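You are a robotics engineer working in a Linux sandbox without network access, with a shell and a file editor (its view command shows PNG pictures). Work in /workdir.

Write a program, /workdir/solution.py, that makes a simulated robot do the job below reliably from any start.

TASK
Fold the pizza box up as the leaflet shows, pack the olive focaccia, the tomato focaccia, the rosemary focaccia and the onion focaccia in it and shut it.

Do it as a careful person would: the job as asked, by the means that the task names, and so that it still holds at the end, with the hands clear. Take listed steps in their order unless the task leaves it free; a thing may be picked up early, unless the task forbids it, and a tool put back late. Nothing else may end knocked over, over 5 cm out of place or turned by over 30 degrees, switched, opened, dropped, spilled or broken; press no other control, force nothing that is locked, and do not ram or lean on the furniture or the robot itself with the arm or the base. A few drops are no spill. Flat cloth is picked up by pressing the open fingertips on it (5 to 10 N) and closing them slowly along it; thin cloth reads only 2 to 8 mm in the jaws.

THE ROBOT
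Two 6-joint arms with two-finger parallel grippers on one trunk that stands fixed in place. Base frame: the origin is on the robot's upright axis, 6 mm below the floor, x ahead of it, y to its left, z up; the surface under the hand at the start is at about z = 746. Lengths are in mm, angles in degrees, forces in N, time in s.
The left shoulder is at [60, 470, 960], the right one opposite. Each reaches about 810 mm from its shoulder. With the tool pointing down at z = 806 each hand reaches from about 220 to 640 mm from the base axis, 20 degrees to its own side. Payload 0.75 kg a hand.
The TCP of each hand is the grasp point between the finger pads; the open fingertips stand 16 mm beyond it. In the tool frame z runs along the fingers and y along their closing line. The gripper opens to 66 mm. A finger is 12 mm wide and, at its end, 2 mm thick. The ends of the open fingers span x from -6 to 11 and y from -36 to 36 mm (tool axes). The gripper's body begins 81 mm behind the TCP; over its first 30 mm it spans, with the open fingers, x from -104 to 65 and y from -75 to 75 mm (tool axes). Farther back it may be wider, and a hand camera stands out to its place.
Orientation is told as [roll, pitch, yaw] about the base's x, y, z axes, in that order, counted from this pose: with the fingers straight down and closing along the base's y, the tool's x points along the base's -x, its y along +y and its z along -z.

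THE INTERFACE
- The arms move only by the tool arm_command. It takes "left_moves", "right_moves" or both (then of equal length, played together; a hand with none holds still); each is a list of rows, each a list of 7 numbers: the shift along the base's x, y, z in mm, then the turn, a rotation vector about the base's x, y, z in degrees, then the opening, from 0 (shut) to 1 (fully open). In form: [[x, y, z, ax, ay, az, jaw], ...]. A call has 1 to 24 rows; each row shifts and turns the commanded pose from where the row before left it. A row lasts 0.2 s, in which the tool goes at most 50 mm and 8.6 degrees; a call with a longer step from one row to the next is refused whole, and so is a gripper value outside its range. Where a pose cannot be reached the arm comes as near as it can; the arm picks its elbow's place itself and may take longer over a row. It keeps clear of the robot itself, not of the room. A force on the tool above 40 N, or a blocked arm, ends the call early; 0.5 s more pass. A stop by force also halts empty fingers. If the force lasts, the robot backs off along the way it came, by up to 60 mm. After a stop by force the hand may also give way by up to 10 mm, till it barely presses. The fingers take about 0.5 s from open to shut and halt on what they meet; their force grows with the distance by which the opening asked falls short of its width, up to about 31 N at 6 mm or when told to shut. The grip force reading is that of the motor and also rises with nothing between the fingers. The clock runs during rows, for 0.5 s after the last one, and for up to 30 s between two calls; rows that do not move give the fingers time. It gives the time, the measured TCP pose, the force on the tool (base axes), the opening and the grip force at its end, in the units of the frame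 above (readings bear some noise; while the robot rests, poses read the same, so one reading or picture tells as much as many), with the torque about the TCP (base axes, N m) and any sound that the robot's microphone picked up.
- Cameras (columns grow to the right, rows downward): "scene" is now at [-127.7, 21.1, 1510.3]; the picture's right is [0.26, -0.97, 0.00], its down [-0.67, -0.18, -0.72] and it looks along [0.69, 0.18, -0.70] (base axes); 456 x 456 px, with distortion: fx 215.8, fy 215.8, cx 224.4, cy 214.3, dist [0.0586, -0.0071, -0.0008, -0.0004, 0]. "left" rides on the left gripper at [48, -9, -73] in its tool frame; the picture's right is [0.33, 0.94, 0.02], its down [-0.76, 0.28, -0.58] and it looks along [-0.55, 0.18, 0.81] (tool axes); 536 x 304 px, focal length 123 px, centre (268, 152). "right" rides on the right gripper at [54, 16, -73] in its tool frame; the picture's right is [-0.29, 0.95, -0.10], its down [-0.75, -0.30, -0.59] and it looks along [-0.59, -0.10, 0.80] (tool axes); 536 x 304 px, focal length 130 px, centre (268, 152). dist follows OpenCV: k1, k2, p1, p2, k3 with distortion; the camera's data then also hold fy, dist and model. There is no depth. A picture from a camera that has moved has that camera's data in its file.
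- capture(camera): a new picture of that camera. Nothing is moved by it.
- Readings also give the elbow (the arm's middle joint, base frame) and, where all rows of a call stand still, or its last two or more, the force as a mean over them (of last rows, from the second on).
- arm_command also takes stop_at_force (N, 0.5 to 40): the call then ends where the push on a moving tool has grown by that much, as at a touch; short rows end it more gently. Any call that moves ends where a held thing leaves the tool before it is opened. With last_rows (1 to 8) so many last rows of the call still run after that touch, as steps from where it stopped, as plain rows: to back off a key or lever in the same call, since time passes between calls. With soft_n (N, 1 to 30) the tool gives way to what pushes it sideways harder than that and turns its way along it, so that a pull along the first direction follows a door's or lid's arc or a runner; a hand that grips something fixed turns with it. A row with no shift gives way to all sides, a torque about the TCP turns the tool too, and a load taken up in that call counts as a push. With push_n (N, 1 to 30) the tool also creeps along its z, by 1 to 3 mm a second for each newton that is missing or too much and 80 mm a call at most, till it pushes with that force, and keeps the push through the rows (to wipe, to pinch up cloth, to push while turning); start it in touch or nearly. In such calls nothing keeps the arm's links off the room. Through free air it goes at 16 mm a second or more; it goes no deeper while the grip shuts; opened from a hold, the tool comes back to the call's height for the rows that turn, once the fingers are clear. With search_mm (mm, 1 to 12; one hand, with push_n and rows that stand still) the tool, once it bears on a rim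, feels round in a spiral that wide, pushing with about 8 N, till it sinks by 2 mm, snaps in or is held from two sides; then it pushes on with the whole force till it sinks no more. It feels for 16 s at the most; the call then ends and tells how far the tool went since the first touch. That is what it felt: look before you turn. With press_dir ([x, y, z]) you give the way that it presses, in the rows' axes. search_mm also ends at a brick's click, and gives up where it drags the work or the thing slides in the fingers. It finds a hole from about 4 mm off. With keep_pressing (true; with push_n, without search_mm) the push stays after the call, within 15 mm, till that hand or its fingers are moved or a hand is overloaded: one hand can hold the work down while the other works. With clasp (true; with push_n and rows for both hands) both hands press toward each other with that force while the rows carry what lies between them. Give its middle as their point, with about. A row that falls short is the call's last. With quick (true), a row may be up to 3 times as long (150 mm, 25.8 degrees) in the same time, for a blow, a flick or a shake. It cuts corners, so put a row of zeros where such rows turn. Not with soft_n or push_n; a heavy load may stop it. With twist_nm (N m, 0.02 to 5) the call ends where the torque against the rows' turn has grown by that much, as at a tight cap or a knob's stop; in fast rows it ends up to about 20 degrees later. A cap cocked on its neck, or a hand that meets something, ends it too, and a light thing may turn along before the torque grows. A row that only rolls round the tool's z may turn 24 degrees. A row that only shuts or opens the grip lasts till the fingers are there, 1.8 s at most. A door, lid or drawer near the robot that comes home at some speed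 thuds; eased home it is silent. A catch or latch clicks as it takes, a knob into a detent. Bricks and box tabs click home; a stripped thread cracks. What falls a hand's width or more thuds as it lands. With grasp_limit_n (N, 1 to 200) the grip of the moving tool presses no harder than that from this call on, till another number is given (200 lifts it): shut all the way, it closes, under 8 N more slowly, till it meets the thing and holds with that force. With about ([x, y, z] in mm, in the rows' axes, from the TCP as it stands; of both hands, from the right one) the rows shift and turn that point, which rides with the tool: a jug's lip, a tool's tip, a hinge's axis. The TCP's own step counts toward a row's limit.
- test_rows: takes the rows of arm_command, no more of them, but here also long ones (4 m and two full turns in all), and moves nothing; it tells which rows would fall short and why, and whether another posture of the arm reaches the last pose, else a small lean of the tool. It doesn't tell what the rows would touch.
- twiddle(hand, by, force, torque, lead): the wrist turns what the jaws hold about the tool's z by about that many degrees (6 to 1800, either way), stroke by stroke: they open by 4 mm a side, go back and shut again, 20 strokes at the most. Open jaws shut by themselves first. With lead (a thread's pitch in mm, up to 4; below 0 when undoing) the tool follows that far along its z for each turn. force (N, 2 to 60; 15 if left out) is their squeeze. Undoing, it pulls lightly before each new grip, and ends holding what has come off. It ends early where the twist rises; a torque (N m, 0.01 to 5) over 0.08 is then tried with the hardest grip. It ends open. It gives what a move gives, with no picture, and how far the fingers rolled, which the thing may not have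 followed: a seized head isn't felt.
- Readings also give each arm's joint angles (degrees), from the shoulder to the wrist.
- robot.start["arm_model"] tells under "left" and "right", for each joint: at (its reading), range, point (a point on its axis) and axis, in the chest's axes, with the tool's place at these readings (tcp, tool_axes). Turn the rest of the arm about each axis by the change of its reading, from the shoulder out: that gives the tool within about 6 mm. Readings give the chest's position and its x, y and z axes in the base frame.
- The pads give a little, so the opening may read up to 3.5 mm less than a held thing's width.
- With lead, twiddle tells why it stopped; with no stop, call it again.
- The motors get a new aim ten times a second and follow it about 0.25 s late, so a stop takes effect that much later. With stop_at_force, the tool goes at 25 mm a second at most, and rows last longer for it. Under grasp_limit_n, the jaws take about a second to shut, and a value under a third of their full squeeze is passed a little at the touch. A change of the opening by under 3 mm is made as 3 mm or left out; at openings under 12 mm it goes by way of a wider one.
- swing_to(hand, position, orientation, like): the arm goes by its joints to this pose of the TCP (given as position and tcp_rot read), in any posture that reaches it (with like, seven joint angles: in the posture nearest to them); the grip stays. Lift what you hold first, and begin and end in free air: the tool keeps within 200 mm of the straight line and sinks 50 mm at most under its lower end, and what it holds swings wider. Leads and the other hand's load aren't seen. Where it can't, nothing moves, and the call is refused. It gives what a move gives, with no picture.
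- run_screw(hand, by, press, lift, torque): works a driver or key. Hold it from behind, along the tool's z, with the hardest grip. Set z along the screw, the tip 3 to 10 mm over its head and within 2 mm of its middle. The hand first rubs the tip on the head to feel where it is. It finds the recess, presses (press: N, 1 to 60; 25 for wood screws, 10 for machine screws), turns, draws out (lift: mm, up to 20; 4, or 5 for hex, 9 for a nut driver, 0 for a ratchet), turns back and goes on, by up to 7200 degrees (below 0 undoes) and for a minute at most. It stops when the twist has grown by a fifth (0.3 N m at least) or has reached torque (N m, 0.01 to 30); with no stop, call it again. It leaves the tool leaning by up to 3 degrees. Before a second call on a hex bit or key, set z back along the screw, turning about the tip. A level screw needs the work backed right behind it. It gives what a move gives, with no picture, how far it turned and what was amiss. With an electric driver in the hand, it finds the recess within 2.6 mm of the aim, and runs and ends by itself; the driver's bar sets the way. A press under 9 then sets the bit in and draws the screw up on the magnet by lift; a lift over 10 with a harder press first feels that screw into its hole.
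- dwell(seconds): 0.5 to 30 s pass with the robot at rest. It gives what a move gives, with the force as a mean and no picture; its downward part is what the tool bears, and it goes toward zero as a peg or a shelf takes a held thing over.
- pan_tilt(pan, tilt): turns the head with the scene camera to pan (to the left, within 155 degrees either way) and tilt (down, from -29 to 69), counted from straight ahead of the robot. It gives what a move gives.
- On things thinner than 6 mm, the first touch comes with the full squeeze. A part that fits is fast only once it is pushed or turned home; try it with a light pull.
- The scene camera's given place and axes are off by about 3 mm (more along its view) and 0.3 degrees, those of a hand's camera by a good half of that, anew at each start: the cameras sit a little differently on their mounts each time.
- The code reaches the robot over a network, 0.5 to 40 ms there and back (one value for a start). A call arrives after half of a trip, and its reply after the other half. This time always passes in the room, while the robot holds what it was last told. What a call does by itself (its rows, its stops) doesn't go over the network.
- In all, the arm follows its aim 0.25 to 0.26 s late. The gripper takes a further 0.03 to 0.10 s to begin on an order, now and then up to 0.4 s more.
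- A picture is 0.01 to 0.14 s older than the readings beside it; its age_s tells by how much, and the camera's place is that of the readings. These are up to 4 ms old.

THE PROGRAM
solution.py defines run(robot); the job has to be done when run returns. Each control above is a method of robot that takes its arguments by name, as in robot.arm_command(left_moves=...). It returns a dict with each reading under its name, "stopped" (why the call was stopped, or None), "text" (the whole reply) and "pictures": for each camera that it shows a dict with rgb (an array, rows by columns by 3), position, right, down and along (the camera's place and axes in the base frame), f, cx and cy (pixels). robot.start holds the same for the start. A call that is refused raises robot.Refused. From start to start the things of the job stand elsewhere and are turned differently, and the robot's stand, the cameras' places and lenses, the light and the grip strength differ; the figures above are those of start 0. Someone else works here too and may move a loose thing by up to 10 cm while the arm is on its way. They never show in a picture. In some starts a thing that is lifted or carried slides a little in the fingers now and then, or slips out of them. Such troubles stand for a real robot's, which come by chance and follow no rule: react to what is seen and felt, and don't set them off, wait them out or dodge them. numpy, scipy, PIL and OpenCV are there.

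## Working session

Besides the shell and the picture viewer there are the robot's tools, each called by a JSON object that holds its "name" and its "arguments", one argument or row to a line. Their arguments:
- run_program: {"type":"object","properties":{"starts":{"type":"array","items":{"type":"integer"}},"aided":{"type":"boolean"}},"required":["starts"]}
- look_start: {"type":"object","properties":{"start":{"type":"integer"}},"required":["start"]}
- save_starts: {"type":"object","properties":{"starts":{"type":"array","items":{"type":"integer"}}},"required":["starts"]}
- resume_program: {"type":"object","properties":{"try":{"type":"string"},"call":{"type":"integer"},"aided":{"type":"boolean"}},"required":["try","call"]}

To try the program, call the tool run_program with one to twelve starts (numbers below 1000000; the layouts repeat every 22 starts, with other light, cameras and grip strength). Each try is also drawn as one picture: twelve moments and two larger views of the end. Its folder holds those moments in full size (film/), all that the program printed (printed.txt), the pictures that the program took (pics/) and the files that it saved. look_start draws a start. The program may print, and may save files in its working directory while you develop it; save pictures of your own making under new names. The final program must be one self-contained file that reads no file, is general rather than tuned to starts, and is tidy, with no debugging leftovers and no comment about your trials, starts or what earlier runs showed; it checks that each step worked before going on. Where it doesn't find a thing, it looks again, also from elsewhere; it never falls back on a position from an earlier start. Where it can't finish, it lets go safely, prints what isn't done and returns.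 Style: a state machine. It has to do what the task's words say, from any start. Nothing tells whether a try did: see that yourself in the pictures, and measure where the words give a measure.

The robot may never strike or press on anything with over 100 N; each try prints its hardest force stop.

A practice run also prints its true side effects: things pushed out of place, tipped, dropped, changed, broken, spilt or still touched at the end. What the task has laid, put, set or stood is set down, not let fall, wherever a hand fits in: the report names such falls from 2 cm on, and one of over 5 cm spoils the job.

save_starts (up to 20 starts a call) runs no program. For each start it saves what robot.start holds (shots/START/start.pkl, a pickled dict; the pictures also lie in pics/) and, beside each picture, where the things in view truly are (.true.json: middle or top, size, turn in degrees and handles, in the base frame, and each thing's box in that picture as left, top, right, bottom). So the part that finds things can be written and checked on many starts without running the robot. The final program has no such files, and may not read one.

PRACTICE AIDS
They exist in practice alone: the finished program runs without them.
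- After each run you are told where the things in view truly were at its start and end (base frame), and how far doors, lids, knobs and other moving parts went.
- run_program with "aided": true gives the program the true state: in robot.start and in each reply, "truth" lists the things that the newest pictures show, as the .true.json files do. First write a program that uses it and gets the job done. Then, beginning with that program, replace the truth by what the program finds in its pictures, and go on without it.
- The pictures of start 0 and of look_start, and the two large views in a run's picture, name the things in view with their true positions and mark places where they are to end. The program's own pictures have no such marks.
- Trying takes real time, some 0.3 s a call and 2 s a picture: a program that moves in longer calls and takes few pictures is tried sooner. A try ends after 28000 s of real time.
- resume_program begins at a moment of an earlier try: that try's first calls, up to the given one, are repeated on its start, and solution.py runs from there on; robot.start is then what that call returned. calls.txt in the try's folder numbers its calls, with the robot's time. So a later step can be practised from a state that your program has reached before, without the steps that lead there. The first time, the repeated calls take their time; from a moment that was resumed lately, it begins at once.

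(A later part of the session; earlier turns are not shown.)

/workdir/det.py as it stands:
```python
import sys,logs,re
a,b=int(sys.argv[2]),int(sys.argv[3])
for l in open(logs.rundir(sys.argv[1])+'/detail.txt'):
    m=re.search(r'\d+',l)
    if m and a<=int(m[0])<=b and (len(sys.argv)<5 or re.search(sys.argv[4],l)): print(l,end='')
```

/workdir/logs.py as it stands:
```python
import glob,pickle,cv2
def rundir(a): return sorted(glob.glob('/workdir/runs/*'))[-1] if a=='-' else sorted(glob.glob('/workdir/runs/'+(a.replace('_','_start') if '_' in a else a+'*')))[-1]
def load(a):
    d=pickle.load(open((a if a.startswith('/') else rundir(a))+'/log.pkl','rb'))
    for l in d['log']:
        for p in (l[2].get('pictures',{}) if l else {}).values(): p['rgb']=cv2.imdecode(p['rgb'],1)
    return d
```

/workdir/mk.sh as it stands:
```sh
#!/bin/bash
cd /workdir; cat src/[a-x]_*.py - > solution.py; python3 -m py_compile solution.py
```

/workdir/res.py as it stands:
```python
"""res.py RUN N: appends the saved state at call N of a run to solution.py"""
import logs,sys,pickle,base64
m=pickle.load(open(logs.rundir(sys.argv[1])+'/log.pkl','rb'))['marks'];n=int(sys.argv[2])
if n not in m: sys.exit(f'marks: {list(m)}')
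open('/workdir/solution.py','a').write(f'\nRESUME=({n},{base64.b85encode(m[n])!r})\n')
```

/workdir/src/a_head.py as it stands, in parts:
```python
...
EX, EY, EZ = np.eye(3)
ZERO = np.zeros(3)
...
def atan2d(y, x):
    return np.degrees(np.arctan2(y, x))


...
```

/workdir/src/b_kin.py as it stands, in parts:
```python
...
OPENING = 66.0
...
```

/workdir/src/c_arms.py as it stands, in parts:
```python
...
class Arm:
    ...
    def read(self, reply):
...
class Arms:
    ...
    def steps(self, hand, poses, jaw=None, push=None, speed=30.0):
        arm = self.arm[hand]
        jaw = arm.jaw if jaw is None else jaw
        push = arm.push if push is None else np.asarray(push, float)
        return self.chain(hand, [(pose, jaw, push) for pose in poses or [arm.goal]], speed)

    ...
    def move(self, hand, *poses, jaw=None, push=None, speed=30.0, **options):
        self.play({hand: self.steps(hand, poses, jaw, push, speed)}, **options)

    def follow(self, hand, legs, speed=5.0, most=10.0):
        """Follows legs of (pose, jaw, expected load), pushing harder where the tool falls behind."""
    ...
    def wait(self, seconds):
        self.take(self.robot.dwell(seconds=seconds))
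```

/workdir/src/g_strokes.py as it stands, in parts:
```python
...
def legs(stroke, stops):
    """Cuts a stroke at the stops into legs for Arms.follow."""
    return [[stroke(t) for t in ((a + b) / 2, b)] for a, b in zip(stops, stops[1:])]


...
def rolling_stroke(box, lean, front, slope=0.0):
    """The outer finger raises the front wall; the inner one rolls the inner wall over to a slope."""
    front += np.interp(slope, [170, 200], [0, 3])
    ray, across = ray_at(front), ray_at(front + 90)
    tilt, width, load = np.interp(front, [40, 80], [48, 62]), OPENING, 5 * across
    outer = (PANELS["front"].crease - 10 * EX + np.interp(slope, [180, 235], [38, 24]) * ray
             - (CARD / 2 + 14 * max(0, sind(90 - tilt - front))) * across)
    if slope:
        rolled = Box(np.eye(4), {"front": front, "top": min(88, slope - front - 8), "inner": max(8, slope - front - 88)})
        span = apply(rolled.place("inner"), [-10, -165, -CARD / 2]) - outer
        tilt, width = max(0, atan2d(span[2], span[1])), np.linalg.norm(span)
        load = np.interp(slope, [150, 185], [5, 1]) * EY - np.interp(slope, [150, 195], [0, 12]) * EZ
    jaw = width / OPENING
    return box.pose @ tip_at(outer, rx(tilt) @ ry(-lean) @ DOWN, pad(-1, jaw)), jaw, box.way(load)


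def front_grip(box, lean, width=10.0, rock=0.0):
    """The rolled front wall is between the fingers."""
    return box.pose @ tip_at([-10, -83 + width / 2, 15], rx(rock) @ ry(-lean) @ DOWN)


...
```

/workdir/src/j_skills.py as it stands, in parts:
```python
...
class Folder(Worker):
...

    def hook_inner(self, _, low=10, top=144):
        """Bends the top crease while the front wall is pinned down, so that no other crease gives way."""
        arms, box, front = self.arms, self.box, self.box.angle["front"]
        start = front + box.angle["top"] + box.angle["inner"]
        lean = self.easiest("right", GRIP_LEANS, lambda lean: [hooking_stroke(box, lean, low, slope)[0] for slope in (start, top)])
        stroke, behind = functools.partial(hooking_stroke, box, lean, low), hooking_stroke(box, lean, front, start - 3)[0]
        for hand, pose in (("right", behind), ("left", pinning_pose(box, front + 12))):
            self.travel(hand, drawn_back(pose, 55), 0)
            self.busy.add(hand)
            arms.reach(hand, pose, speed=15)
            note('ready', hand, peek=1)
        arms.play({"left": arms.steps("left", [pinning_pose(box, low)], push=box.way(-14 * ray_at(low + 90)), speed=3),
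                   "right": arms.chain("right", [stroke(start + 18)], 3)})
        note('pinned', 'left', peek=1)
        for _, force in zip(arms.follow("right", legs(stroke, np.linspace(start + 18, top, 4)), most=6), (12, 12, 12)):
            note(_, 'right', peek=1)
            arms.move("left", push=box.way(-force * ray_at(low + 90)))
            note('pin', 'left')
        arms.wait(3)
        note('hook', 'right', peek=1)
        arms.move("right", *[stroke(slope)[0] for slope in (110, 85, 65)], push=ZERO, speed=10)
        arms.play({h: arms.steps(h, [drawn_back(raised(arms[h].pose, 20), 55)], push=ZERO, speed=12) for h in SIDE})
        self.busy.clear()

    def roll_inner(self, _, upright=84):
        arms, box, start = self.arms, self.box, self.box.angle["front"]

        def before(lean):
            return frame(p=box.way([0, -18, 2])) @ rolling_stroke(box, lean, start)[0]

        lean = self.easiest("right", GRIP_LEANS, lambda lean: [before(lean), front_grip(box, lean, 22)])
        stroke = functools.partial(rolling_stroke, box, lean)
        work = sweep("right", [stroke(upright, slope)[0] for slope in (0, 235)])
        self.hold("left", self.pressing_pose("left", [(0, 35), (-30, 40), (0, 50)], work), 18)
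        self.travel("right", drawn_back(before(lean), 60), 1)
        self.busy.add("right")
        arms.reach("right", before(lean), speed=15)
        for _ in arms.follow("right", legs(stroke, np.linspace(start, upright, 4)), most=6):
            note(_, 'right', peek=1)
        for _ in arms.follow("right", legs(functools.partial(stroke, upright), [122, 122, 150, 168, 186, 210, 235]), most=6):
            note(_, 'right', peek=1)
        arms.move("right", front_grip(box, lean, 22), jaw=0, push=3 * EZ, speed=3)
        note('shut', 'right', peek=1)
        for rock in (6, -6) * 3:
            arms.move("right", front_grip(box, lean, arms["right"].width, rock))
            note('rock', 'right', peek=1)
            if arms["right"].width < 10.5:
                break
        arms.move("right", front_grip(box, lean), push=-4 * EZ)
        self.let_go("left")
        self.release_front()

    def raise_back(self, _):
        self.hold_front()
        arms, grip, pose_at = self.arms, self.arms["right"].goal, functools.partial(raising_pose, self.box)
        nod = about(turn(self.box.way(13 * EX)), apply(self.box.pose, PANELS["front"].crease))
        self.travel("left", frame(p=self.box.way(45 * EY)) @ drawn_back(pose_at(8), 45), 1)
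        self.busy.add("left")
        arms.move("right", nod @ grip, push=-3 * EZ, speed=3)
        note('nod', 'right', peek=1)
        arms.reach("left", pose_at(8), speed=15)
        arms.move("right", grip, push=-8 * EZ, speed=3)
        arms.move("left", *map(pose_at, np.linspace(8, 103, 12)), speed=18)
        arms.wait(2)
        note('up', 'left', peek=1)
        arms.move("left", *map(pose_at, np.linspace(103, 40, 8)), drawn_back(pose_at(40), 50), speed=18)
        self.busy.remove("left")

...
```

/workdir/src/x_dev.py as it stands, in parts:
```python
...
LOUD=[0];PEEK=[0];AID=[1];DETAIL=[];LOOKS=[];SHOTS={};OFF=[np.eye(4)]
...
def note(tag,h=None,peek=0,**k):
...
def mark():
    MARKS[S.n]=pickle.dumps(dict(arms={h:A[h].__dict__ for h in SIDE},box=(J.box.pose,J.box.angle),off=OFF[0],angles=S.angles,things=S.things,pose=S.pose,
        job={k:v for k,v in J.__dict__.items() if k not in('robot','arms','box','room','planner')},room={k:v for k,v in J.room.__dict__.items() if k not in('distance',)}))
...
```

```bash
cd /workdir && python3 det.py 068 150 223 'fs=|ns=' | cut -c1-150; python3 det.py 069 223 300 | cut -c1-150; python3 lg.py 074 372 386
```

```text
#179 pry 8 -3,-2 l[-111 11 7] off[2 4 -4] F[-16 -1 -4] w66 [428 51]y-3 ns=5
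#180 pry 20 -3,1 l[-108 11 19] off[2 5 -3] F[-17 3 -2] w66 [428 51]y-3 ns=20
#181 pry 35 -2,4 l[-101 11 33] off[3 4 1] F[-19 5 6] w66 [429 51]y-3 ns=39
#182 pry 50 -4,18 l[-81 12 49] off[17 5 10] F[-9 1 10] w66 [429 51]y-3 ns=70
#183 reached 72 r[28 -44 0] off[-1 0 1] F[-0 0 27] w0 [429 51]y-3 ns=34
#185 [-2 0 -2] l[-85 34 32] off[12 2 6] F[-3 2 -2] w66 [429 51]y-3 ns=61
#186 [-2 -1 -4] l[-81 33 37] off[3 1 2] F[-6 4 -1] w66 [429 51]y-3 ns=68
#187 [-3 -0 -2] l[-70 32 37] off[-1 -0 -2] F[-7 3 2] w66 [429 51]y-3 ns=81
#188 [-2 0 -2] l[-57 32 36] off[-1 -0 -1] F[-6 2 4] w66 [429 51]y-3 ns=104
#189 [-1 -1 -2] l[-49 32 28] off[-5 0 -3] F[-5 2 5] w66 [429 51]y-3 ns=124
#190 [2 -3 -5] l[-42 32 23] off[-5 0 1] F[-8 7 14] w66 [429 51]y-3 nbe=-8 nfe=-8 ns=139
#191 [4 -5 -6] l[-41 32 21] off[-4 0 -1] F[-9 7 13] w66 [429 51]y-3 nbe=-18 nfe=-18 ns=143
#199 DID 1 fold_side @162 [428 50]y-3 nbe=-8 nfe=-8 ns=84
#215 ear r[85 -40 22] off[1 1 -1] F[2 2 -1] w0 [431 48]y-3 ffe=150 fs=76
#228 landed l[-68 30 2] off[2 -2 3] F[-3 4 6] w0 dz=0.5 [431 49]y-3 ns=82
#231 held l[-68 29 1] off[1 -1 0] F[1 -0 15] w0 [432 48]y-3 ns=81
#238 ear r[-67 -33 24] off[1 0 1] F[-1 -4 1] w0 [432 48]y-3 nfe=151 ns=76
#245 DID 3 fold_front_ear @224 [431 49]y-3 nfe=87 ns=74
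#251 landed r[3 -108 4] off[3 2 6] F[-2 -4 7] w0 dz=2.8 [432 50]y-3
#258 landed l[0 190 -1] off[0 0 5] F[-4 3 12] w0 dz=-2.8 [434 53]y-2
#270 PUT [390 190]0 [399 186]y-0
#274 landed r[1 -97 5] off[1 2 7] F[-3 -6 5] w0 dz=3.5 [399 188]y0
#277 held r[2 -97 5] off[0 0 1] F[-2 -5 18] w0 [399 188]y-0
#282 grip l[-103 57 24] off[1 2 -0] F[-0 -0 2] w2 [399 188]y-0 ns=83
#283 [1 1 -4] l[-104 26 82] off[-0 -7 5] F[3 8 -0] w2 [398 179]y1 tilt27 back=-2 front=27
#284 [0 4 1] l[-110 -14 114] off[-6 -6 -4] F[5 8 2] w3 [394 163]y3 tilt48 front=48 nbe=1 ns=80
#285 [0 3 3] l[-111 -67 130] off[-7 -5 -7] F[7 5 -0] w3 [394 135]y4 tilt71 ffe=85 front=71 nbe=2 nfe=86 ns=76
#286 top r[-1 -94 5] off[-2 3 1] F[-1 -0 17] w0 [394 135]y4 tilt72
#298 DID 4 crease_front @271 [400 190]y0 back=-0 front=38 nbe=-2 ns=83 top=0
372 arm lF[2 -2 14] R4 [-11 -75 40]r[16 -9 -7]F[-3 -5 12]w37 [402 57 737] front=83 top=94 ns=90 nfe=90 inner=10 fs=92 ffe=103 nbe=-2
373 cap lF[2 -2 14] rF[-3 -5 12] [402 57 737]
374 arm lF[1 0 14] R3 [-10 -74 42]r[9 -10 -6]F[-9 -13 26]w34 [402 57 737] top=93 inner=13
375 cap lF[1 0 14] rF[-9 -13 26] [402 57 737]
376 arm lF[1 -1 15] R2 [-10 -74 43]r[5 -11 -5]F[-10 -16 30]w33 [402 57 737] front=84 top=89 inner=19
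377 cap lF[1 -1 15] rF[-10 -16 30] [402 57 737]
378 arm lF[-0 2 17] R7 [-9 -75 42]r[0 -12 -4]F[-11 -15 23]w20 [403 59 737] front=91 top=48 ns=86 nfe=95 inner=83 ffe=101
379 cap lF[-0 2 17] rF[-11 -15 23] [403 59 737]
380 arm lF[-0 2 18] R1 [-9 -76 42]r[6 -11 -5]F[-6 -8 17]w17 [404 59 737] inner=85
381 cap lF[-0 2 18] rF[-6 -8 17] [404 59 737]
382 arm lF[1 2 16] R2 [-8 -78 44]r[-6 -12 -3]F[-10 -14 23]w16 [404 59 737] nfe=94 inner=89 ffe=99
383 cap lF[1 2 16] rF[-10 -14 23] [404 59 737]
384 arm lF[0 2 17] R2 [-8 -82 39]r[6 -12 -4]F[-4 -5 15]w9 [404 59 737] front=90 top=68 ns=88 nfe=90 inner=106 fs=88 ffe=90
385 cap lF[0 2 17] rF[-4 -5 15] [404 59 737]
386 arm lF[0 0 17] R3 [-8 -81 39]r[1 -12 -4]F[-6 -8 23]w9 [404 59 737] nfe=91 ffe=91
```

```bash
cd /workdir && python3 - <<'E'
p='/workdir/src/g_strokes.py';s=open(p).read()
s=s.replace("        tilt, width = max(0, atan2d(span[2], span[1])), np.linalg.norm(span)\n","        tilt, width = max(0, atan2d(span[2], span[1])), np.linalg.norm(span) + np.interp(slope, [170, 210], [0, 5])\n")
s=s.replace("    front += np.interp(slope, [170, 200], [0, 3])\n","")
open(p,'w').write(s)
p='/workdir/src/j_skills.py';s=open(p).read()
a=s.index('        for _ in arms.follow("right", legs(functools.partial(stroke, upright)');b=s.index('        arms.move("right", front_grip(box, lean), push=-4 * EZ)')
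s=s[:a]+'''        for slopes in ([122, 122, 150, 168, 182, 135], [135, 165, 186, 205, 222, 238]):
            for _ in arms.follow("right", legs(functools.partial(stroke, upright), slopes), most=7):
                note(_, 'right', peek=1)
        arms.sounds.clear()
        for width in (20, 0, 14, 0, 14, 0):
            arms.move("right", front_grip(box, lean, max(width, 10)), jaw=width / OPENING, push=-10 * EZ, speed=3)
            note('close', 'right', peek=1)
            if not width and "click" in "".join(arms.sounds):
                break
'''+s[b:]
s=s.replace("low=10, top=144","low=10, top=139")
open(p,'w').write(s)
E
./mk.sh <<'E'

def trial():
    LOUD[0]=1;PEEK[0]=1;steps(7)
E
python3 res.py 074 348
```

```text
(no output)
```

{"name": "resume_program", "arguments": {
  "try": "074_start20",
  "call": 348,
  "aided": true
}}

```text
start 20: the program ran to its end; ended at 715 s after 63 calls; force stops 0; side effects: none; picture: runs/075_start20/film.png
truly, at the start (base frame, mm): pizza box middle [388.0, 48.0, 737.0], turned -1.0 degrees; olive focaccia middle [294.0, -323.0, 758.0], turned -96.0 degrees; pizza box inside top [388.0, 49.0, 738.0], turned -1.0 degrees; tomato focaccia middle [346.0, -236.0, 758.0], turned -102.0 degrees; rosemary focaccia middle [368.0, -342.0, 758.0], turned 90.0 degrees; onion focaccia middle [452.0, -270.0, 758.0], turned -172.0 degrees; pizza box front wall middle [386.0, -58.0, 737.0], turned to -0.0 degrees (shut 90.0, open 0.0); pizza box wall top middle [385.0, -86.0, 737.0], turned to -0.0 degrees (shut 90.0, open 0.0); pizza box left side middle [262.0, 50.0, 737.0], turned to 0.0 degrees (shut 90.0, open 0.0); pizza box left front ear middle [260.0, -57.0, 737.0], turned to -0.0 degrees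 (shut 90.0, open 0.0); pizza box inner wall middle [385.0, -112.0, 737.0], turned to -0.0 degrees (shut 90.0, open 0.0); pizza box back wall middle [390.0, 153.0, 737.0], turned to -0.0 degrees (shut 90.0, open 0.0); pizza box right side middle [513.0, 45.0, 737.0], turned to 0.0 degrees (shut 90.0, open 0.0); pizza box right front ear middle [511.0, -62.0, 737.0], turned to -0.0 degrees (shut 90.0, open 0.0); serving board middle [365.0, -292.0, 742.0], turned -119.0 degrees; pizza box left back ear middle [264.0, 155.0, 737.0], turned to 0.0 degrees (shut 90.0, open 0.0)
truly, at the end (base frame, mm): pizza box middle [409.0, 77.0, 737.0], turned 2.0 degrees; olive focaccia middle [294.0, -323.0, 758.0], turned -96.0 degrees; pizza box inside top [409.0, 78.0, 738.0], turned 2.0 degrees; tomato focaccia middle [346.0, -236.0, 758.0], turned -102.0 degrees; rosemary focaccia middle [368.0, -342.0, 758.0], turned 90.0 degrees; onion focaccia middle [452.0, -270.0, 758.0], turned -172.0 degrees; pizza box inner wall middle [412.0, -10.0, 789.0], turned to 36.9 degrees (shut 90.0, open 0.0); pizza box wall top middle [412.0, -34.0, 777.0], turned to 69.1 degrees (shut 90.0, open 0.0); pizza box front wall middle [412.0, -20.0, 755.0], turned to 50.6 degrees (shut 90.0, open 0.0); pizza box right front ear middle [487.0, -1.0, 764.0], turned to 86.0 degrees (shut 90.0, open 0.0); pizza box right side middle [514.0, 80.0, 761.0], turned to 82.4 degrees (shut 90.0, open 0.0); pizza box right back ear middle [511.0, 185.0, 761.0], turned to -0.3 degrees (shut 90.0, open 0.0); pizza box left side middle [305.0, 74.0, 761.0], turned to 83.9 degrees (shut 90.0, open 0.0); pizza box back wall middle [406.0, 182.0, 737.0], turned to -0.0 degrees (shut 90.0, open 0.0); pizza box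 lid middle [403.0, 283.0, 737.0], turned to 0.0 degrees (shut 90.0, open 0.0); pizza box left back ear middle [301.0, 179.0, 761.0], turned to -1.8 degrees (shut 90.0, open 0.0)
truly, parts that move: pizza box front wall turns from 90 (shut) to 0 (open) degrees: -0 at the start, -0 to 88.7 on the way, 50.6 at the end; pizza box wall top turns from 90 (shut) to 0 (open) degrees: -0 at the start, -0 to 120.2 on the way, 69.1 at the end; pizza box left side turns from 90 (shut) to 0 (open) degrees: 0 at the start, 0 to 90 on the way, 83.9 at the end; pizza box left front ear turns from 90 (shut) to 0 (open) degrees: -0 at the start, -0 to 94.3 on the way, 86.9 at the end; pizza box inner wall turns from 90 (shut) to 0 (open) degrees: -0 at the start, -0 to 65.8 on the way, 36.9 at the end; pizza box back wall turns from 90 (shut) to 0 (open) degrees: -0 at the start, -0.9 to 0.9 on the way, -0 at the end; pizza box right side turns from 90 (shut) to 0 (open) degrees: 0 at the start, 0 to 91.5 on the way, 82.4 at the end; pizza box right front ear turns from 90 (shut) to 0 (open) degrees: -0 at the start, -0 to 103.8 on the way, 86 at the end
#354 landed l[-0 34 4] off[-0 -1 6] F[-3 3 8] w0 dz=3.0 [404 54]y0
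#357 held l[-3 37 4] off[-2 3 1] F[2 -3 13] w0 [402 57]y0
#362 [-2 -4 2] r[-11 -87 47] off[-1 5 3] F[0 -3 -4] w66 [402 57]y0 front=42
#364 [-2 -5 2] r[-12 -82 57] off[-2 0 -2] F[1 -2 -2] w66 [402 57]y0 front=58
#366 [-1 -3 2] r[-10 -74 65] off[-0 -2 -2] F[-0 -7 1] w66 [402 57]y0 ffe=93 front=79 nfe=88 top=66
#368 [1 0 -0] r[-12 -77 58] off[-2 1 -0] F[-0 -1 1] w45 [402 57]y0 ffe=97 fs=77 front=85 nfe=90 top=61
#370 [-1 -3 2] r[-11 -70 52] off[-1 2 -1] F[0 -3 -4] w42 [402 57]y0 ffe=99 nfe=91 top=64
#372 [2 1 -1] r[-13 -72 47] off[-3 -2 -0] F[-1 -2 4] w40 [402 57]y0 ffe=103 fs=83 front=83 inner=4 nfe=89 ns=86 top=80
#374 [3 4 -2] r[-12 -72 40] off[-2 -4 -3] F[-2 -5 10] w40 [402 57]y0 ffe=104 fs=92 inner=8 nfe=90 ns=90 top=95
#376 [-1 -3 2] r[-8 -72 57] off[2 3 0] F[1 -2 0] w43 [402 57]y0 ffe=95 fs=84 front=88 inner=2 nfe=94 ns=85 top=67
#378 [0 -1 1] r[-14 -69 45] off[-4 1 -4] F[-1 -4 2] w40 [402 57]y0 ffe=89 fs=87 front=83 inner=4 nfe=89 ns=87 top=83
#380 [3 3 -0] r[-14 -71 39] off[-4 -3 -3] F[-4 -5 11] w40 [402 57]y0 fs=90 inner=13 ns=90 top=94
#382 [3 3 1] r[-13 -69 31] off[-3 -1 -4] F[-3 -2 9] w40 [402 57]y0 front=85 inner=38 top=86
!! 383 stopped in row 2 (right hand) the held thing left the tool; the commanded pose is now the measured one
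#385 [3 2 2] r[-13 -66 29] off[-3 3 -0] F[2 5 -0] w34 [402 57]y0 front=88 inner=31 top=96
!! 386 stopped in row 2 (right hand) the held thing left the tool; the commanded pose is now the measured one
#388 [3 2 0] r[-10 -69 28] off[-0 3 4] F[-1 2 4] w26 [402 58]y1 inner=41 top=98
!! 389 stopped in row 4 (right hand) the held thing left the tool; the commanded pose is now the measured one
!! 390 stopped in row 1 (right hand) the held thing left the tool; the commanded pose is now the measured one
#392 close r[-9 -72 23] off[1 1 8] F[-6 -8 11] w18 [402 58]y1 inner=62
#394 close r[-9 -72 23] off[1 6 8] F[3 8 2] w18 [402 58]y1
#396 close r[-9 -72 23] off[1 4 8] F[-3 -4 6] w18 [402 58]y1
#398 close r[-9 -72 23] off[1 6 8] F[4 7 2] w18 [402 58]y1 inner=63 top=96
#400 close r[-9 -72 24] off[1 4 9] F[-3 -4 7] w18 [402 58]y1
#402 close r[-9 -72 24] off[1 6 9] F[3 4 5] w18 [402 58]y1
#411 DID 6 roll_inner @349 [409 77]y2 ffe=86 fs=82 front=51 inner=37 nfe=87 ns=84 top=69
```

```bash
cd /workdir && python3 - <<'E'
p='/workdir/src/j_skills.py';s=open(p).read()
a=s.index('        arms.sounds.clear()');b=s.index('        arms.move("right", front_grip(box, lean), push=-4 * EZ)')
s=s[:a]+'''        self.latch_front(lean)
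'''+s[b:]
s=s.replace('''    def raise_back(self''','''    def latch_front(self, lean):
        """Squeezes the rolled wall while lifting its tabs over the base, then strokes them down into their slots."""
        arms, arm = self.arms, self.arms["right"]
        arms.sounds.clear()
        for rock in (5, 12, -6, 12):
            arms.move("right", front_grip(self.box, lean, 14, rock, 25), jaw=0, push=ZERO, speed=3)
            note('rock', 'right', peek=1)
            if arm.width < 12:
                break
        for height in (18, 12, 8):
            if "click" in "".join(arms.sounds):
                return
            for width in (15, 0):
                arms.move("right", front_grip(self.box, lean, 11, -3, height), jaw=width / OPENING, push=-8 * EZ, speed=3)
                note('stroke', 'right', peek=1)

    def raise_back(self''')
open(p,'w').write(s)
p='/workdir/src/g_strokes.py';s=open(p).read()
s=s.replace("def front_grip(box, lean, width=10.0, rock=0.0):","def front_grip(box, lean, width=10.0, rock=0.0, height=15.0):").replace("[-10, -83 + width / 2, 15]","[-10, -83 + width / 2, height]")
open(p,'w').write(s)
E
./mk.sh <<'E'

def trial():
    LOUD[0]=1;PEEK[0]=1;steps(7)
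E
python3 res.py 074 348
```

```text
(no output)
```

{"name": "resume_program", "arguments": {
  "try": "074_start20",
  "call": 348,
  "aided": true
}}

```text
start 20: the program ran to its end; ended at 715 s after 67 calls; force stops 0; side effects: none; picture: runs/076_start20/film.png
truly, at the start (base frame, mm): pizza box middle [388.0, 48.0, 737.0], turned -1.0 degrees; olive focaccia middle [294.0, -323.0, 758.0], turned -96.0 degrees; pizza box inside top [388.0, 49.0, 738.0], turned -1.0 degrees; tomato focaccia middle [346.0, -236.0, 758.0], turned -102.0 degrees; rosemary focaccia middle [368.0, -342.0, 758.0], turned 90.0 degrees; onion focaccia middle [452.0, -270.0, 758.0], turned -172.0 degrees; pizza box front wall middle [386.0, -58.0, 737.0], turned to -0.0 degrees (shut 90.0, open 0.0); pizza box wall top middle [385.0, -86.0, 737.0], turned to -0.0 degrees (shut 90.0, open 0.0); pizza box left side middle [262.0, 50.0, 737.0], turned to 0.0 degrees (shut 90.0, open 0.0); pizza box left front ear middle [260.0, -57.0, 737.0], turned to -0.0 degrees (shut 90.0, open 0.0); pizza box inner wall middle [385.0, -112.0, 737.0], turned to -0.0 degrees (shut 90.0, open 0.0); pizza box back wall middle [390.0, 153.0, 737.0], turned to -0.0 degrees (shut 90.0, open 0.0); pizza box right side middle [513.0, 45.0, 737.0], turned to 0.0 degrees (shut 90.0, open 0.0); pizza box right front ear middle [511.0, -62.0, 737.0], turned to -0.0 degrees (shut 90.0, open 0.0); serving board middle [365.0, -292.0, 742.0], turned -119.0 degrees; pizza box left back ear middle [264.0, 155.0, 737.0], turned to 0.0 degrees (shut 90.0, open 0.0)
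truly, at the end (base frame, mm): pizza box middle [401.0, 47.0, 737.0], turned 1.0 degrees; olive focaccia middle [294.0, -323.0, 758.0], turned -96.0 degrees; pizza box inside top [401.0, 49.0, 738.0], turned 1.0 degrees; tomato focaccia middle [346.0, -236.0, 758.0], turned -102.0 degrees; rosemary focaccia middle [368.0, -342.0, 758.0], turned 90.0 degrees; onion focaccia middle [452.0, -270.0, 758.0], turned -172.0 degrees; pizza box inner wall middle [402.0, -37.0, 787.0], turned to 46.2 degrees (shut 90.0, open 0.0); pizza box wall top middle [403.0, -62.0, 778.0], turned to 66.7 degrees (shut 90.0, open 0.0); pizza box front wall middle [402.0, -49.0, 756.0], turned to 52.3 degrees (shut 90.0, open 0.0); pizza box right front ear middle [476.0, -32.0, 763.0], turned to 85.9 degrees (shut 90.0, open 0.0); pizza box right side middle [504.0, 49.0, 761.0], turned to 85.4 degrees (shut 90.0, open 0.0); pizza box left side middle [297.0, 46.0, 761.0], turned to 85.4 degrees (shut 90.0, open 0.0); pizza box lid middle [398.0, 254.0, 737.0], turned to 0.0 degrees (shut 90.0, open 0.0); pizza box right back ear middle [503.0, 154.0, 761.0], turned to -0.3 degrees (shut 90.0, open 0.0); pizza box back wall middle [399.0, 153.0, 737.0], turned to -0.0 degrees (shut 90.0, open 0.0); pizza box right lid wing middle [513.0, 258.0, 737.0], turned to 0.1 degrees (shut 90.0, open 0.0)
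truly, parts that move: pizza box front wall turns from 90 (shut) to 0 (open) degrees: -0 at the start, -0 to 90.5 on the way, 52.3 at the end; pizza box wall top turns from 90 (shut) to 0 (open) degrees: -0 at the start, -0 to 97.6 on the way, 66.7 at the end; pizza box left side turns from 90 (shut) to 0 (open) degrees: 0 at the start, 0 to 90 on the way, 85.4 at the end; pizza box left front ear turns from 90 (shut) to 0 (open) degrees: -0 at the start, -0 to 94.4 on the way, 89.5 at the end; pizza box inner wall turns from 90 (shut) to 0 (open) degrees: -0 at the start, -0 to 85.5 on the way, 46.2 at the end; pizza box back wall turns from 90 (shut) to 0 (open) degrees: -0 at the start, -0 to 0.5 on the way, -0 at the end; pizza box right side turns from 90 (shut) to 0 (open) degrees: 0 at the start, 0 to 90.9 on the way, 85.4 at the end; pizza box right front ear turns from 90 (shut) to 0 (open) degrees: -0 at the start, -0 to 102.6 on the way, 85.9 at the end
#354 landed l[-1 34 4] off[-1 -1 6] F[-3 2 6] w0 dz=3.0 [404 54]y0
#356 held l[-2 36 4] off[-1 2 1] F[-0 -0 13] w0 [403 56]y0
#362 [-2 -3 1] r[-12 -87 47] off[-2 5 3] F[0 -1 -4] w66 [403 56]y0 front=42
#364 [-1 -3 1] r[-12 -83 57] off[-2 0 -2] F[0 -2 -1] w66 [403 56]y0 front=58
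#366 [0 -1 1] r[-12 -73 65] off[-2 -1 -2] F[-3 -6 1] w66 [403 56]y0 ffe=96 front=81 nfe=88 top=65
#368 [2 1 -1] r[-15 -76 58] off[-5 2 -1] F[1 -2 1] w45 [403 56]y0 ffe=101 fs=78 front=87 nfe=94 top=61
#370 [0 -1 1] r[-11 -70 52] off[-1 2 -0] F[1 -3 -2] w42 [403 56]y0 ffe=100 front=86 nfe=92
#372 [2 2 -1] r[-11 -72 47] off[-1 -2 -0] F[-1 -3 4] w39 [403 56]y0 ffe=103 fs=83 front=83 inner=4 nfe=89 ns=86 top=80
#374 [4 5 -3] r[-10 -73 41] off[-0 -5 -2] F[-2 -5 9] w39 [403 56]y0 fs=91 front=82 inner=7 ns=90 top=96
#376 [1 -0 0] r[-9 -72 56] off[1 3 0] F[0 -2 1] w42 [403 56]y0 ffe=96 fs=84 front=89 inner=2 nfe=94 ns=85 top=66
#378 [1 1 0] r[-13 -71 45] off[-3 -1 -3] F[0 -3 4] w39 [403 56]y0 ffe=90 fs=87 front=84 inner=4 nfe=90 ns=87 top=81
#380 [3 4 -1] r[-13 -72 39] off[-3 -4 -3] F[-2 -5 10] w39 [403 56]y0 fs=90 inner=12 ns=90 top=94
#382 [3 4 -0] r[-11 -70 32] off[-1 -2 -3] F[-2 -4 9] w40 [403 56]y0 front=85 inner=35 top=87
#384 [2 3 3] r[-12 -70 24] off[-2 -1 -6] F[-0 -0 4] w32 [403 56]y0 front=88 inner=43 top=97
#386 [2 2 4] r[-13 -70 24] off[-3 2 -1] F[0 0 3] w28 [403 56]y0 inner=46 top=98
#388 rock r[-13 -74 23] off[-3 2 -2] F[3 9 -4] w17 [403 56]y0 inner=63 top=96
#390 rock r[-14 -75 24] off[-4 1 -1] F[4 8 -3] w17 [402 55]y0
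#392 rock r[-14 -76 28] off[-4 -0 3] F[-5 -5 1] w18 [401 55]y-0 tilt1 inner=64
#394 rock r[-14 -77 29] off[-4 -1 4] F[1 3 3] w15 [402 55]y0 inner=66 top=94
#396 stroke r[-13 -75 25] off[-3 2 7] F[-4 -3 16] w18 [402 55]y0
#398 stroke r[-13 -75 25] off[-3 2 7] F[-4 -5 16] w18 [402 55]y0 inner=67 top=93
#400 stroke r[-12 -75 25] off[-2 2 13] F[-4 -5 20] w18 [402 55]y0
#402 stroke r[-12 -75 25] off[-2 3 13] F[-6 -7 20] w18 [402 55]y0 front=90 inner=72 top=88
#404 stroke r[-12 -74 23] off[-2 3 15] F[-5 -7 23] w18 [402 55]y0
#406 stroke r[-12 -74 23] off[-2 3 15] F[-6 -7 24] w18 [402 55]y0
#415 DID 6 roll_inner @349 [401 47]y1 ffe=86 fs=85 front=52 inner=46 nfe=90 ns=85 top=67
```

```bash
cd /workdir && python3 - <<'E'
p='/workdir/src/j_skills.py';s=open(p).read()
a=s.index('        for rock in (5, 12, -6, 12):');b=s.index('    def raise_back')
s=s[:a]+'''        for _ in arms.follow("right", [[(front_grip(self.box, lean, 28, 0, height), 28 / OPENING, -6 * EZ)] for height in (12, 7)], 3, 7):
            note(_, 'right', peek=1)
        for rock in (3, 12, -2, 12, -2, 12, -2):
            arms.move("right", front_grip(self.box, lean, min(arm.width, 20), rock, 7), jaw=0, push=ZERO, speed=3)
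            note('rock', 'right', peek=1)
            if "click" in "".join(arms.sounds):
                return

'''+s[b:]
open(p,'w').write(s)
E
./mk.sh <<'E'

def trial():
    LOUD[0]=0;PEEK[0]=1;steps(7)
E
python3 res.py 074 348
```

```text
(no output)
```

{"name": "resume_program", "arguments": {
  "try": "074_start20",
  "call": 348,
  "aided": true
}}

```text
start 20: the program ran to its end; ended at 711 s after 58 calls; force stops 0; side effects: none; picture: runs/077_start20/film.png
truly, at the start (base frame, mm): pizza box middle [388.0, 48.0, 737.0], turned -1.0 degrees; olive focaccia middle [294.0, -323.0, 758.0], turned -96.0 degrees; pizza box inside top [388.0, 49.0, 738.0], turned -1.0 degrees; tomato focaccia middle [346.0, -236.0, 758.0], turned -102.0 degrees; rosemary focaccia middle [368.0, -342.0, 758.0], turned 90.0 degrees; onion focaccia middle [452.0, -270.0, 758.0], turned -172.0 degrees; pizza box front wall middle [386.0, -58.0, 737.0], turned to -0.0 degrees (shut 90.0, open 0.0); pizza box wall top middle [385.0, -86.0, 737.0], turned to -0.0 degrees (shut 90.0, open 0.0); pizza box left side middle [262.0, 50.0, 737.0], turned to 0.0 degrees (shut 90.0, open 0.0); pizza box left front ear middle [260.0, -57.0, 737.0], turned to -0.0 degrees (shut 90.0, open 0.0); pizza box inner wall middle [385.0, -112.0, 737.0], turned to -0.0 degrees (shut 90.0, open 0.0); pizza box back wall middle [390.0, 153.0, 737.0], turned to -0.0 degrees (shut 90.0, open 0.0); pizza box right side middle [513.0, 45.0, 737.0], turned to 0.0 degrees (shut 90.0, open 0.0); pizza box right front ear middle [511.0, -62.0, 737.0], turned to -0.0 degrees (shut 90.0, open 0.0); serving board middle [365.0, -292.0, 742.0], turned -119.0 degrees; pizza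 box left back ear middle [264.0, 155.0, 737.0], turned to 0.0 degrees (shut 90.0, open 0.0)
truly, at the end (base frame, mm): pizza box middle [401.0, 48.0, 737.0], turned 1.0 degrees; olive focaccia middle [294.0, -323.0, 758.0], turned -96.0 degrees; pizza box inside top [401.0, 50.0, 738.0], turned 1.0 degrees; tomato focaccia middle [346.0, -236.0, 758.0], turned -102.0 degrees; rosemary focaccia middle [368.0, -342.0, 758.0], turned 90.0 degrees; onion focaccia middle [452.0, -270.0, 758.0], turned -172.0 degrees; pizza box wall top middle [403.0, -30.0, 785.0], turned to 81.5 degrees (shut 90.0, open 0.0); pizza box front wall middle [403.0, -33.0, 761.0], turned to 89.5 degrees (shut 90.0, open 0.0); pizza box inner wall middle [403.0, -26.0, 762.0], turned to 97.5 degrees (shut 90.0, open 0.0); pizza box right side middle [503.0, 51.0, 761.0], turned to 89.4 degrees (shut 90.0, open 0.0); pizza box left side middle [300.0, 46.0, 761.0], turned to 89.5 degrees (shut 90.0, open 0.0); pizza box right back ear middle [501.0, 156.0, 761.0], turned to -0.3 degrees (shut 90.0, open 0.0); pizza box lid middle [397.0, 255.0, 737.0], turned to 0.0 degrees (shut 90.0, open 0.0); pizza box back wall middle [399.0, 154.0, 737.0], turned to -0.0 degrees (shut 90.0, open 0.0); pizza box right lid wing middle [512.0, 260.0, 737.0], turned to 0.1 degrees (shut 90.0, open 0.0); pizza box left back ear middle [296.0, 151.0, 761.0], turned to -1.8 degrees (shut 90.0, open 0.0)
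truly, parts that move: pizza box front wall turns from 90 (shut) to 0 (open) degrees: -0 at the start, -0 to 90.5 on the way, 89.5 at the end; pizza box wall top turns from 90 (shut) to 0 (open) degrees: -0 at the start, -0 to 97.8 on the way, 81.5 at the end; pizza box left side turns from 90 (shut) to 0 (open) degrees: 0 at the start, 0 to 90.1 on the way, 89.5 at the end; pizza box left front ear turns from 90 (shut) to 0 (open) degrees: -0 at the start, -0 to 97.8 on the way, 89.6 at the end; pizza box inner wall turns from 90 (shut) to 0 (open) degrees: -0 at the start, -0 to 109 on the way, 97.5 at the end; pizza box back wall turns from 90 (shut) to 0 (open) degrees: -0 at the start, -0.3 to 0.8 on the way, -0 at the end; pizza box right side turns from 90 (shut) to 0 (open) degrees: 0 at the start, 0 to 91.5 on the way, 89.4 at the end; pizza box right front ear turns from 90 (shut) to 0 (open) degrees: -0 at the start, -0 to 105.8 on the way, 89.6 at the end
#406 DID 6 roll_inner @349 [401 48]y1 ffe=90 fs=89 front=90 inner=98 nfe=90 ns=90 top=82
```

```bash
cd /workdir && python3 det.py - 380 420
```

```text
#381 [3 3 -0] r[-15 -72 38] off[-5 -4 -4] F[-3 -5 9] w40 [402 56]y0 ffe=89 fs=90 inner=14 nfe=89 ns=90 top=94
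#383 [4 4 1] r[-13 -69 32] off[-3 -2 -3] F[-3 -3 9] w40 [402 56]y0 front=85 inner=33 top=88
#385 [3 2 4] r[-13 -69 23] off[-3 0 -6] F[-2 -2 6] w32 [402 56]y0 front=88 inner=40 top=98
#387 [3 1 5] r[-13 -70 23] off[-3 2 -1] F[-2 -0 4] w28 [402 56]y0 inner=45
#389 [2 2 -1] r[-15 -71 9] off[-5 -2 -3] F[-1 -1 5] w28 [402 56]y0 inner=60
#391 [4 4 -1] r[-15 -70 3] off[-5 -1 -4] F[-2 -1 2] w28 [402 56]y0
#393 rock r[-15 -78 3] off[-5 -5 -4] F[0 4 -2] w8 [403 56]y0 front=90 inner=109 top=71
#395 rock r[-18 -80 3] off[-8 -2 -4] F[6 11 -4] w11 [399 52]y1 inner=108
!! 396 heard click, click
#397 rock r[-17 -83 2] off[-7 -6 -5] F[-5 -7 0] w9 [399 51]y2 inner=99 top=81
#406 DID 6 roll_inner @349 [401 48]y1 ffe=90 fs=89 front=90 inner=98 nfe=90 ns=90 top=82
```

```bash
cd /workdir && python3 - <<'E'
p='/workdir/src/j_skills.py';s=open(p).read()
s=s.replace("28 / OPENING, -6 * EZ)] for height in (12, 7)]","28 / OPENING, -4 * EZ)] for height in (13, 8)]").replace("(3, 12, -2, 12, -2, 12, -2)","(3, -6, 10, -6, 12, -9)").replace("rock, 7), jaw=0","rock, 8), jaw=0").replace("low=10, top=139","low=10, top=135")
open(p,'w').write(s)
E
./mk.sh <<'E'

def trial():
    steps()
E
python3 res.py 077 407
```

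```text
marks: [349]
```

```bash
cd /workdir && python3 - <<'E'
p='/workdir/src/x_dev.py';s=open(p).read()
s+="    A.wait(.5);mark()\n"
open(p,'w').write(s)
E
./mk.sh <<'E'

def trial():
    steps()
E
python3 res.py 074 348
```

```text
(no output)
```

{"name": "resume_program", "arguments": {
  "try": "074_start20",
  "call": 348,
  "aided": true
}}

```text
start 20: the program ran to its end; ended at 900 s after 143 calls; force stops 0; side effects: focaccia box front is still touched; focaccia box inner is still touched; picture: runs/078_start20/film.png
truly, at the start (base frame, mm): pizza box middle [388.0, 48.0, 737.0], turned -1.0 degrees; olive focaccia middle [294.0, -323.0, 758.0], turned -96.0 degrees; pizza box inside top [388.0, 49.0, 738.0], turned -1.0 degrees; tomato focaccia middle [346.0, -236.0, 758.0], turned -102.0 degrees; rosemary focaccia middle [368.0, -342.0, 758.0], turned 90.0 degrees; onion focaccia middle [452.0, -270.0, 758.0], turned -172.0 degrees; pizza box front wall middle [386.0, -58.0, 737.0], turned to -0.0 degrees (shut 90.0, open 0.0); pizza box wall top middle [385.0, -86.0, 737.0], turned to -0.0 degrees (shut 90.0, open 0.0); pizza box left side middle [262.0, 50.0, 737.0], turned to 0.0 degrees (shut 90.0, open 0.0); pizza box left front ear middle [260.0, -57.0, 737.0], turned to -0.0 degrees (shut 90.0, open 0.0); pizza box inner wall middle [385.0, -112.0, 737.0], turned to -0.0 degrees (shut 90.0, open 0.0); pizza box back wall middle [390.0, 153.0, 737.0], turned to -0.0 degrees (shut 90.0, open 0.0); pizza box right side middle [513.0, 45.0, 737.0], turned to 0.0 degrees (shut 90.0, open 0.0); pizza box right front ear middle [511.0, -62.0, 737.0], turned to -0.0 degrees (shut 90.0, open 0.0); serving board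 middle [365.0, -292.0, 742.0], turned -119.0 degrees; pizza box left back ear middle [264.0, 155.0, 737.0], turned to 0.0 degrees (shut 90.0, open 0.0)
truly, at the end (base frame, mm): pizza box middle [421.0, 46.0, 737.0], turned -2.0 degrees; olive focaccia middle [294.0, -323.0, 758.0], turned -96.0 degrees; pizza box inside top [421.0, 48.0, 738.0], turned -2.0 degrees; tomato focaccia middle [346.0, -236.0, 758.0], turned -102.0 degrees; rosemary focaccia middle [368.0, -342.0, 758.0], turned 90.0 degrees; onion focaccia middle [452.0, -270.0, 758.0], turned -172.0 degrees; pizza box inner wall middle [419.0, -29.0, 762.0], turned to 95.8 degrees (shut 90.0, open 0.0); pizza box front wall middle [419.0, -35.0, 761.0], turned to 90.1 degrees (shut 90.0, open 0.0); pizza box wall top middle [419.0, -32.0, 785.0], turned to 84.8 degrees (shut 90.0, open 0.0); pizza box left side middle [319.0, 49.0, 761.0], turned to 89.0 degrees (shut 90.0, open 0.0); pizza box right side middle [523.0, 44.0, 761.0], turned to 89.0 degrees (shut 90.0, open 0.0); pizza box left back ear middle [348.0, 123.0, 761.0], turned to 96.7 degrees (shut 90.0, open 0.0); pizza box right back ear middle [498.0, 122.0, 761.0], turned to 91.4 degrees (shut 90.0, open 0.0); pizza box back wall middle [424.0, 152.0, 740.0], turned to 7.6 degrees (shut 90.0, open 0.0); pizza box right lid wing middle [520.0, 244.0, 784.0], turned to 98.2 degrees (shut 90.0, open 0.0); pizza box lid middle [426.0, 249.0, 765.0], turned to 9.1 degrees (shut 90.0, open 0.0)
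truly, parts that move: pizza box front wall turns from 90 (shut) to 0 (open) degrees: -0 at the start, -0 to 90.9 on the way, 90.1 at the end; pizza box wall top turns from 90 (shut) to 0 (open) degrees: -0 at the start, -0 to 98.2 on the way, 84.8 at the end; pizza box left side turns from 90 (shut) to 0 (open) degrees: 0 at the start, 0 to 90.9 on the way, 89 at the end; pizza box left front ear turns from 90 (shut) to 0 (open) degrees: -0 at the start, -0 to -0 on the way, -0 at the end; pizza box inner wall turns from 90 (shut) to 0 (open) degrees: -0 at the start, -0 to 108.6 on the way, 95.8 at the end; pizza box back wall turns from 90 (shut) to 0 (open) degrees: -0 at the start, -1.2 to 90.6 on the way, 7.6 at the end; pizza box right side turns from 90 (shut) to 0 (open) degrees: 0 at the start, 0 to 91.8 on the way, 89 at the end; pizza box right front ear turns from 90 (shut) to 0 (open) degrees: -0 at the start, -0 to 107.2 on the way, 89.6 at the end
#392 DID 6 roll_inner @349 [408 57]y0 back=-0 ffe=90 fs=89 front=90 inner=97 nfe=86 ns=89 top=82
#412 DID 7 fold_back_ear @393 [409 57]y0 fbe=92
#426 DID 8 fold_back_ear @413 [409 57]y0 nbe=97
#441 DID 9 raise_back @427 [409 55]y-0 back=40 lid=2
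#466 DID 10 fold_wing @442 [409 57]y-1 back=40 fw=98 lid=1
#491 DID 11 fold_wing @467 [421 46]y-1 nw=69
```

```bash
cd /workdir && python3 det.py - 376 392;python3 det.py - 442 495; python3 lg.py - 476 488 q; python3 - <<'E'
import logs
d=logs.load('-');print(list(d['marks']))
E
grep -n "def flatten" -B12 -A22 src_065/g_skills.py | cut -d- -f2- | head -70
```

```text
!! 376 stopped in row 1 (right hand) the held thing left the tool; the commanded pose is now the measured one
#377 [2 2 -2] r[-9 -69 9] off[1 0 1] F[2 2 1] w27 [406 57]y1 inner=58
#378 rock r[-9 -69 14] off[1 4 6] F[3 7 -5] w22 [407 59]y1 tilt2 back=2 inner=66 top=94
#379 rock r[-7 -69 21] off[3 4 13] F[-5 -8 1] w22 [407 58]y2 tilt3 inner=67 top=93
#380 rock r[-9 -71 13] off[1 2 5] F[2 4 -4] w12 [407 62]y1 tilt1 back=-1 fs=89 inner=105 ns=89 top=70
#381 rock r[-7 -70 22] off[3 7 14] F[-3 -5 -1] w10 [409 63]y1 tilt3 back=2 front=90 inner=108
#382 rock r[-10 -75 14] off[0 3 6] F[3 7 -4] w10 [408 58]y-0 tilt3 back=-1 inner=109
!! 383 heard click, click
#383 rock r[-5 -72 24] off[5 7 16] F[-3 -6 2] w9 [411 62]y0 tilt4 back=2 inner=99 lid=1 top=81
#392 DID 6 roll_inner @349 [408 57]y0 back=-0 ffe=90 fs=89 front=90 inner=97 nfe=86 ns=89 top=82
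#447 pinch l[122 200 103] off[0 -0 -2] F[4 -0 -1] w2 [409 55]y-0
#450 twisted l[90 188 119] off[7 1 -1] F[5 -1 -2] w3 [411 56]y-1 tilt1 back=42 fw=123 flap=-2 inner=96 lid=-1
#460 flat l[49 202 104] off[-2 -1 2] F[-5 2 1] w8 [409 57]y-1 fw=172
#466 DID 10 fold_wing @442 [409 57]y-1 back=40 fw=98 lid=1
#472 pinch l[-123 200 106] off[-1 -1 2] F[0 0 1] w2 [409 57]y-1 back=42 lid=0
#475 twisted l[-79 193 116] off[4 5 -3] F[-4 3 2] w2 [410 57]y-2 back=36 flap=-9 lid=5 nw=123
#485 flat l[-55 207 91] off[-4 3 -10] F[2 -0 -2] w0 [421 46]y-2 back=8 flap=-1 lid=9 nw=69
#491 DID 11 fold_wing @467 [421 46]y-1 nw=69
476 arm L10 [-98 190 125]r[-16 38 68]F[-0 3 2]w2 q[17 3 138 64 44 41] rF[-0 -2 9] [411 56 737] front=90 top=85 ns=89 nfe=86 inner=96 back=40 fs=89 ffe=90 nbe=97 flap=-1 nw=72 fw=98 fbe=92
477 arm L1 [-99 188 125]r[-16 38 67]F[2 -0 -0]w20 q[18 3 138 64 44 40] rF[-1 -2 12] [411 56 737] nw=69
478 arm L3 [-94 234 179]r[-17 40 66]F[-0 1 -2]w20 q[6 -6 135 53 58 46] rF[-0 -3 10] [411 56 737]
479 arm L24 [-96 255 188]r[-52 -26 -14]F[0 -0 1]w66 q[-6 -3 140 65 66 -74] rF[-1 -2 9] [411 56 737]
480 arm L11 [-91 200 120]r[-47 -34 -23]F[-1 -0 1]w66 q[10 12 139 82 54 -96] rF[2 -4 10] [421 46 737] back=8 lid=9
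481 arm L1 [-92 204 124]r[-44 -34 -24]F[2 0 -2]w66 q[10 9 140 82 52 -95] rF[3 -4 12] [421 46 737]
482 arm L1 [-93 203 123]r[-44 -34 -24]F[2 0 -2]w66 q[10 8 140 81 50 -94] rF[1 -5 8] [421 46 737]
483 arm L6 [-58 203 117]r[-44 -34 -24]F[-2 1 0]w66 q[9 14 133 79 51 -92] rF[1 -4 9] [421 46 737]
484 arm L12 [-61 220 94]r[-48 -8 3]F[2 0 -3]w0 q[8 15 135 79 46 -59] rF[2 -5 9] [421 46 737]
485 dwe lF[2 -0 -3] rF[1 -4 9] [421 46 737]
486 arm L5 [-69 199 126]r[-48 -19 -7]F[2 1 -2]w66 q[12 9 136 80 47 -68] rF[2 -3 9] [421 46 737]
487 arm L7 [-102 266 187]r[-48 -27 -14]F[0 -1 -2]w66 q[-4 -6 141 65 63 -72] rF[1 -4 8] [421 46 737]
488 arm L13 [28 182 228]r[-26 -16 2]F[-3 1 1]w66 q[24 5 104 22 48 11] rF[1 -4 8] [421 46 737]
[349, 393, 413, 427, 442, 467]
            lowered = self.box.folded({"back": self.box.angle["back"] - dip * np.interp(angle, [70, over], [0, 1])})
            return self.rim_pose(name, lowered.place("lid"), angle, radius * cosd(angle), radius * sind(angle))

        self.travel("left", grip(start) @ frame(p=-70 * EZ), 1)
        arms.reach("left", grip(start), speed=20)
        arms.move("left", jaw=0);note('pinch','left')
        arms.move("left", *map(grip, np.linspace(start, over, 9)), speed=10)
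        arms.wait(3);note('twisted','left')
        arms.move("left", *map(grip, np.linspace(over, 72, 4)), speed=10)
        arms.move("left", jaw=0.3)
        arms.move("left", grip(72) @ frame(p=-70 * EZ))

364:    def flatten_rim(self, name, least=0.0):
        """Squeezes a standing wing or flap flat against the lid, so that it springs back only to upright."""
        arms, flap = self.arms, name == "flap"
        resting = self.box.place("lid")
        raised = self.box.folded({"back": 72}).place("lid") if flap else resting

        def jaws(lid, twist, inward, jaw=1.0, below=3.0):
            return self.rim_pose(name, lid, -twist, -inward, -below - (0 if flap else 5 * sind(twist)), pad(1, jaw))

        astride = jaws(resting, 0, 22, below=9) if flap else jaws(resting, 30, 14, below=7)
        self.travel("left", astride @ frame(p=-90 * EZ), 1)
        arms.reach("left", astride, jaws(raised, 41, 30), speed=15);self.look();note('astride','left')
        arms.move("left", jaws(raised, 41, 63), speed=6);note('pushed','left')
        arms.play({"left": arms.chain("left", [(jaws(raised, twist, inward, jaw), jaw, ZERO)
                                               for twist, inward, jaw in ((30, 59, 0.55), (10, 47, max(least, 0.1)), (6, 46, least))], 4)})
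        arms.wait(3);self.look();note('flat','left')
        arms.move("left", jaws(raised, 20, 40), jaw=1, speed=8)
        arms.move("left", astride, astride @ frame(p=-90 * EZ), speed=20)

    def closing_stroke(self, slope):
        """Pose, jaw and load of the left hand, whose front finger leads the lid shut while the other backs the box."""
        box = self.box.folded({"back": min(slope, 90), "lid": max(0, slope - 90)})
        lean = np.interp(slope, [40, 90, 136, 162, 180], [62, 47, 45, 28, 20])
```

```bash
cd /workdir && python3 lg.py - 373 379; python3 - <<'E'
import logs
d=logs.load('-');o=d['log'][375][2];print({k:v for k,v in o.items() if k not in('truth','pictures')})
E
```

```text
373 arm lF[-2 0 16] R2 [-13 -71 26]r[6 -11 -4]F[-2 -2 7]w34 [404 55 737] front=88 top=98 ns=91 nfe=86 inner=32 fs=91 ffe=90 nbe=-2
374 arm lF[-1 -1 17] R2 [-13 -75 23]r[3 -11 -4]F[-4 -3 7]w25 [404 55 737] inner=49
375 arm lF[-1 2 16] R5 [-14 -74 13]r[-2 -11 -3]F[-2 -6 5]w28 [404 55 737] inner=56
376 arm lF[-1 -1 4] R2 [-14 -75 12]r[-2 -11 -3]F[-0 3 2]w26 [404 55 737] inner=59
377 arm lF[1 0 -0] R1 [-12 -74 10]r[-0 -12 -4]F[2 2 1]w27 [406 57 737]
378 arm lF[-1 0 6] R3 [-12 -75 13]r[3 -12 -5]F[3 8 -5]w22 [407 59 739] top=94 inner=66 back=2
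379 arm lF[0 2 8] R4 [-12 -75 17]r[-5 -13 -4]F[-5 -8 1]w22 [407 58 742] top=93 inner=67
{'stopped': 'stopped in row 1 (right hand): the held thing left the tool; the commanded pose is now the measured one', 't': 689.0, 'left_position': [406.3, 101.7, 759.9], 'left_tcp_rot': [-23.0, -28.5, -39.2], 'left_force': [-0.9, -0.6, 4.1], 'left_torque': [0.0, 0.02, 0.03], 'left_grip_width': 0.0, 'left_grip_force': 25.9, 'left_joint angles': [37.6, 37.9, 0.0, 104.7, 69.4, 25.5, -69.0], 'left_elbow': [243.0, 329.1, 1160.1], 'right_position': [387.5, -18.5, 765.3], 'right_tcp_rot': [-2.0, -11.2, -2.9], 'right_force': [-0.5, 2.8, 1.9], 'right_torque': [0.02, 0.07, -0.02], 'right_grip_width': 26.3, 'right_grip_force': 2.6, 'right_joint angles': [57.9, 52.8, 0.0, 63.6, -12.3, 60.5, 66.7], 'right_elbow': [205.9, -237.1, 1093.8], "right joints allow a turn about the tool's z of": [100.0, -240.0], 'chest position': [-0.1, -0.1, 960.0], 'chest axes': [[1.0, 0.0, 0.0001], [0.0, 1.0, 0.0], [-0.0001, 0.0, 1.0]], 'head pan, tilt': [-6.8, 50.0], 'stopped in row 1 (right hand)': 'the held thing left the tool; the commanded pose is now the measured one'}
```

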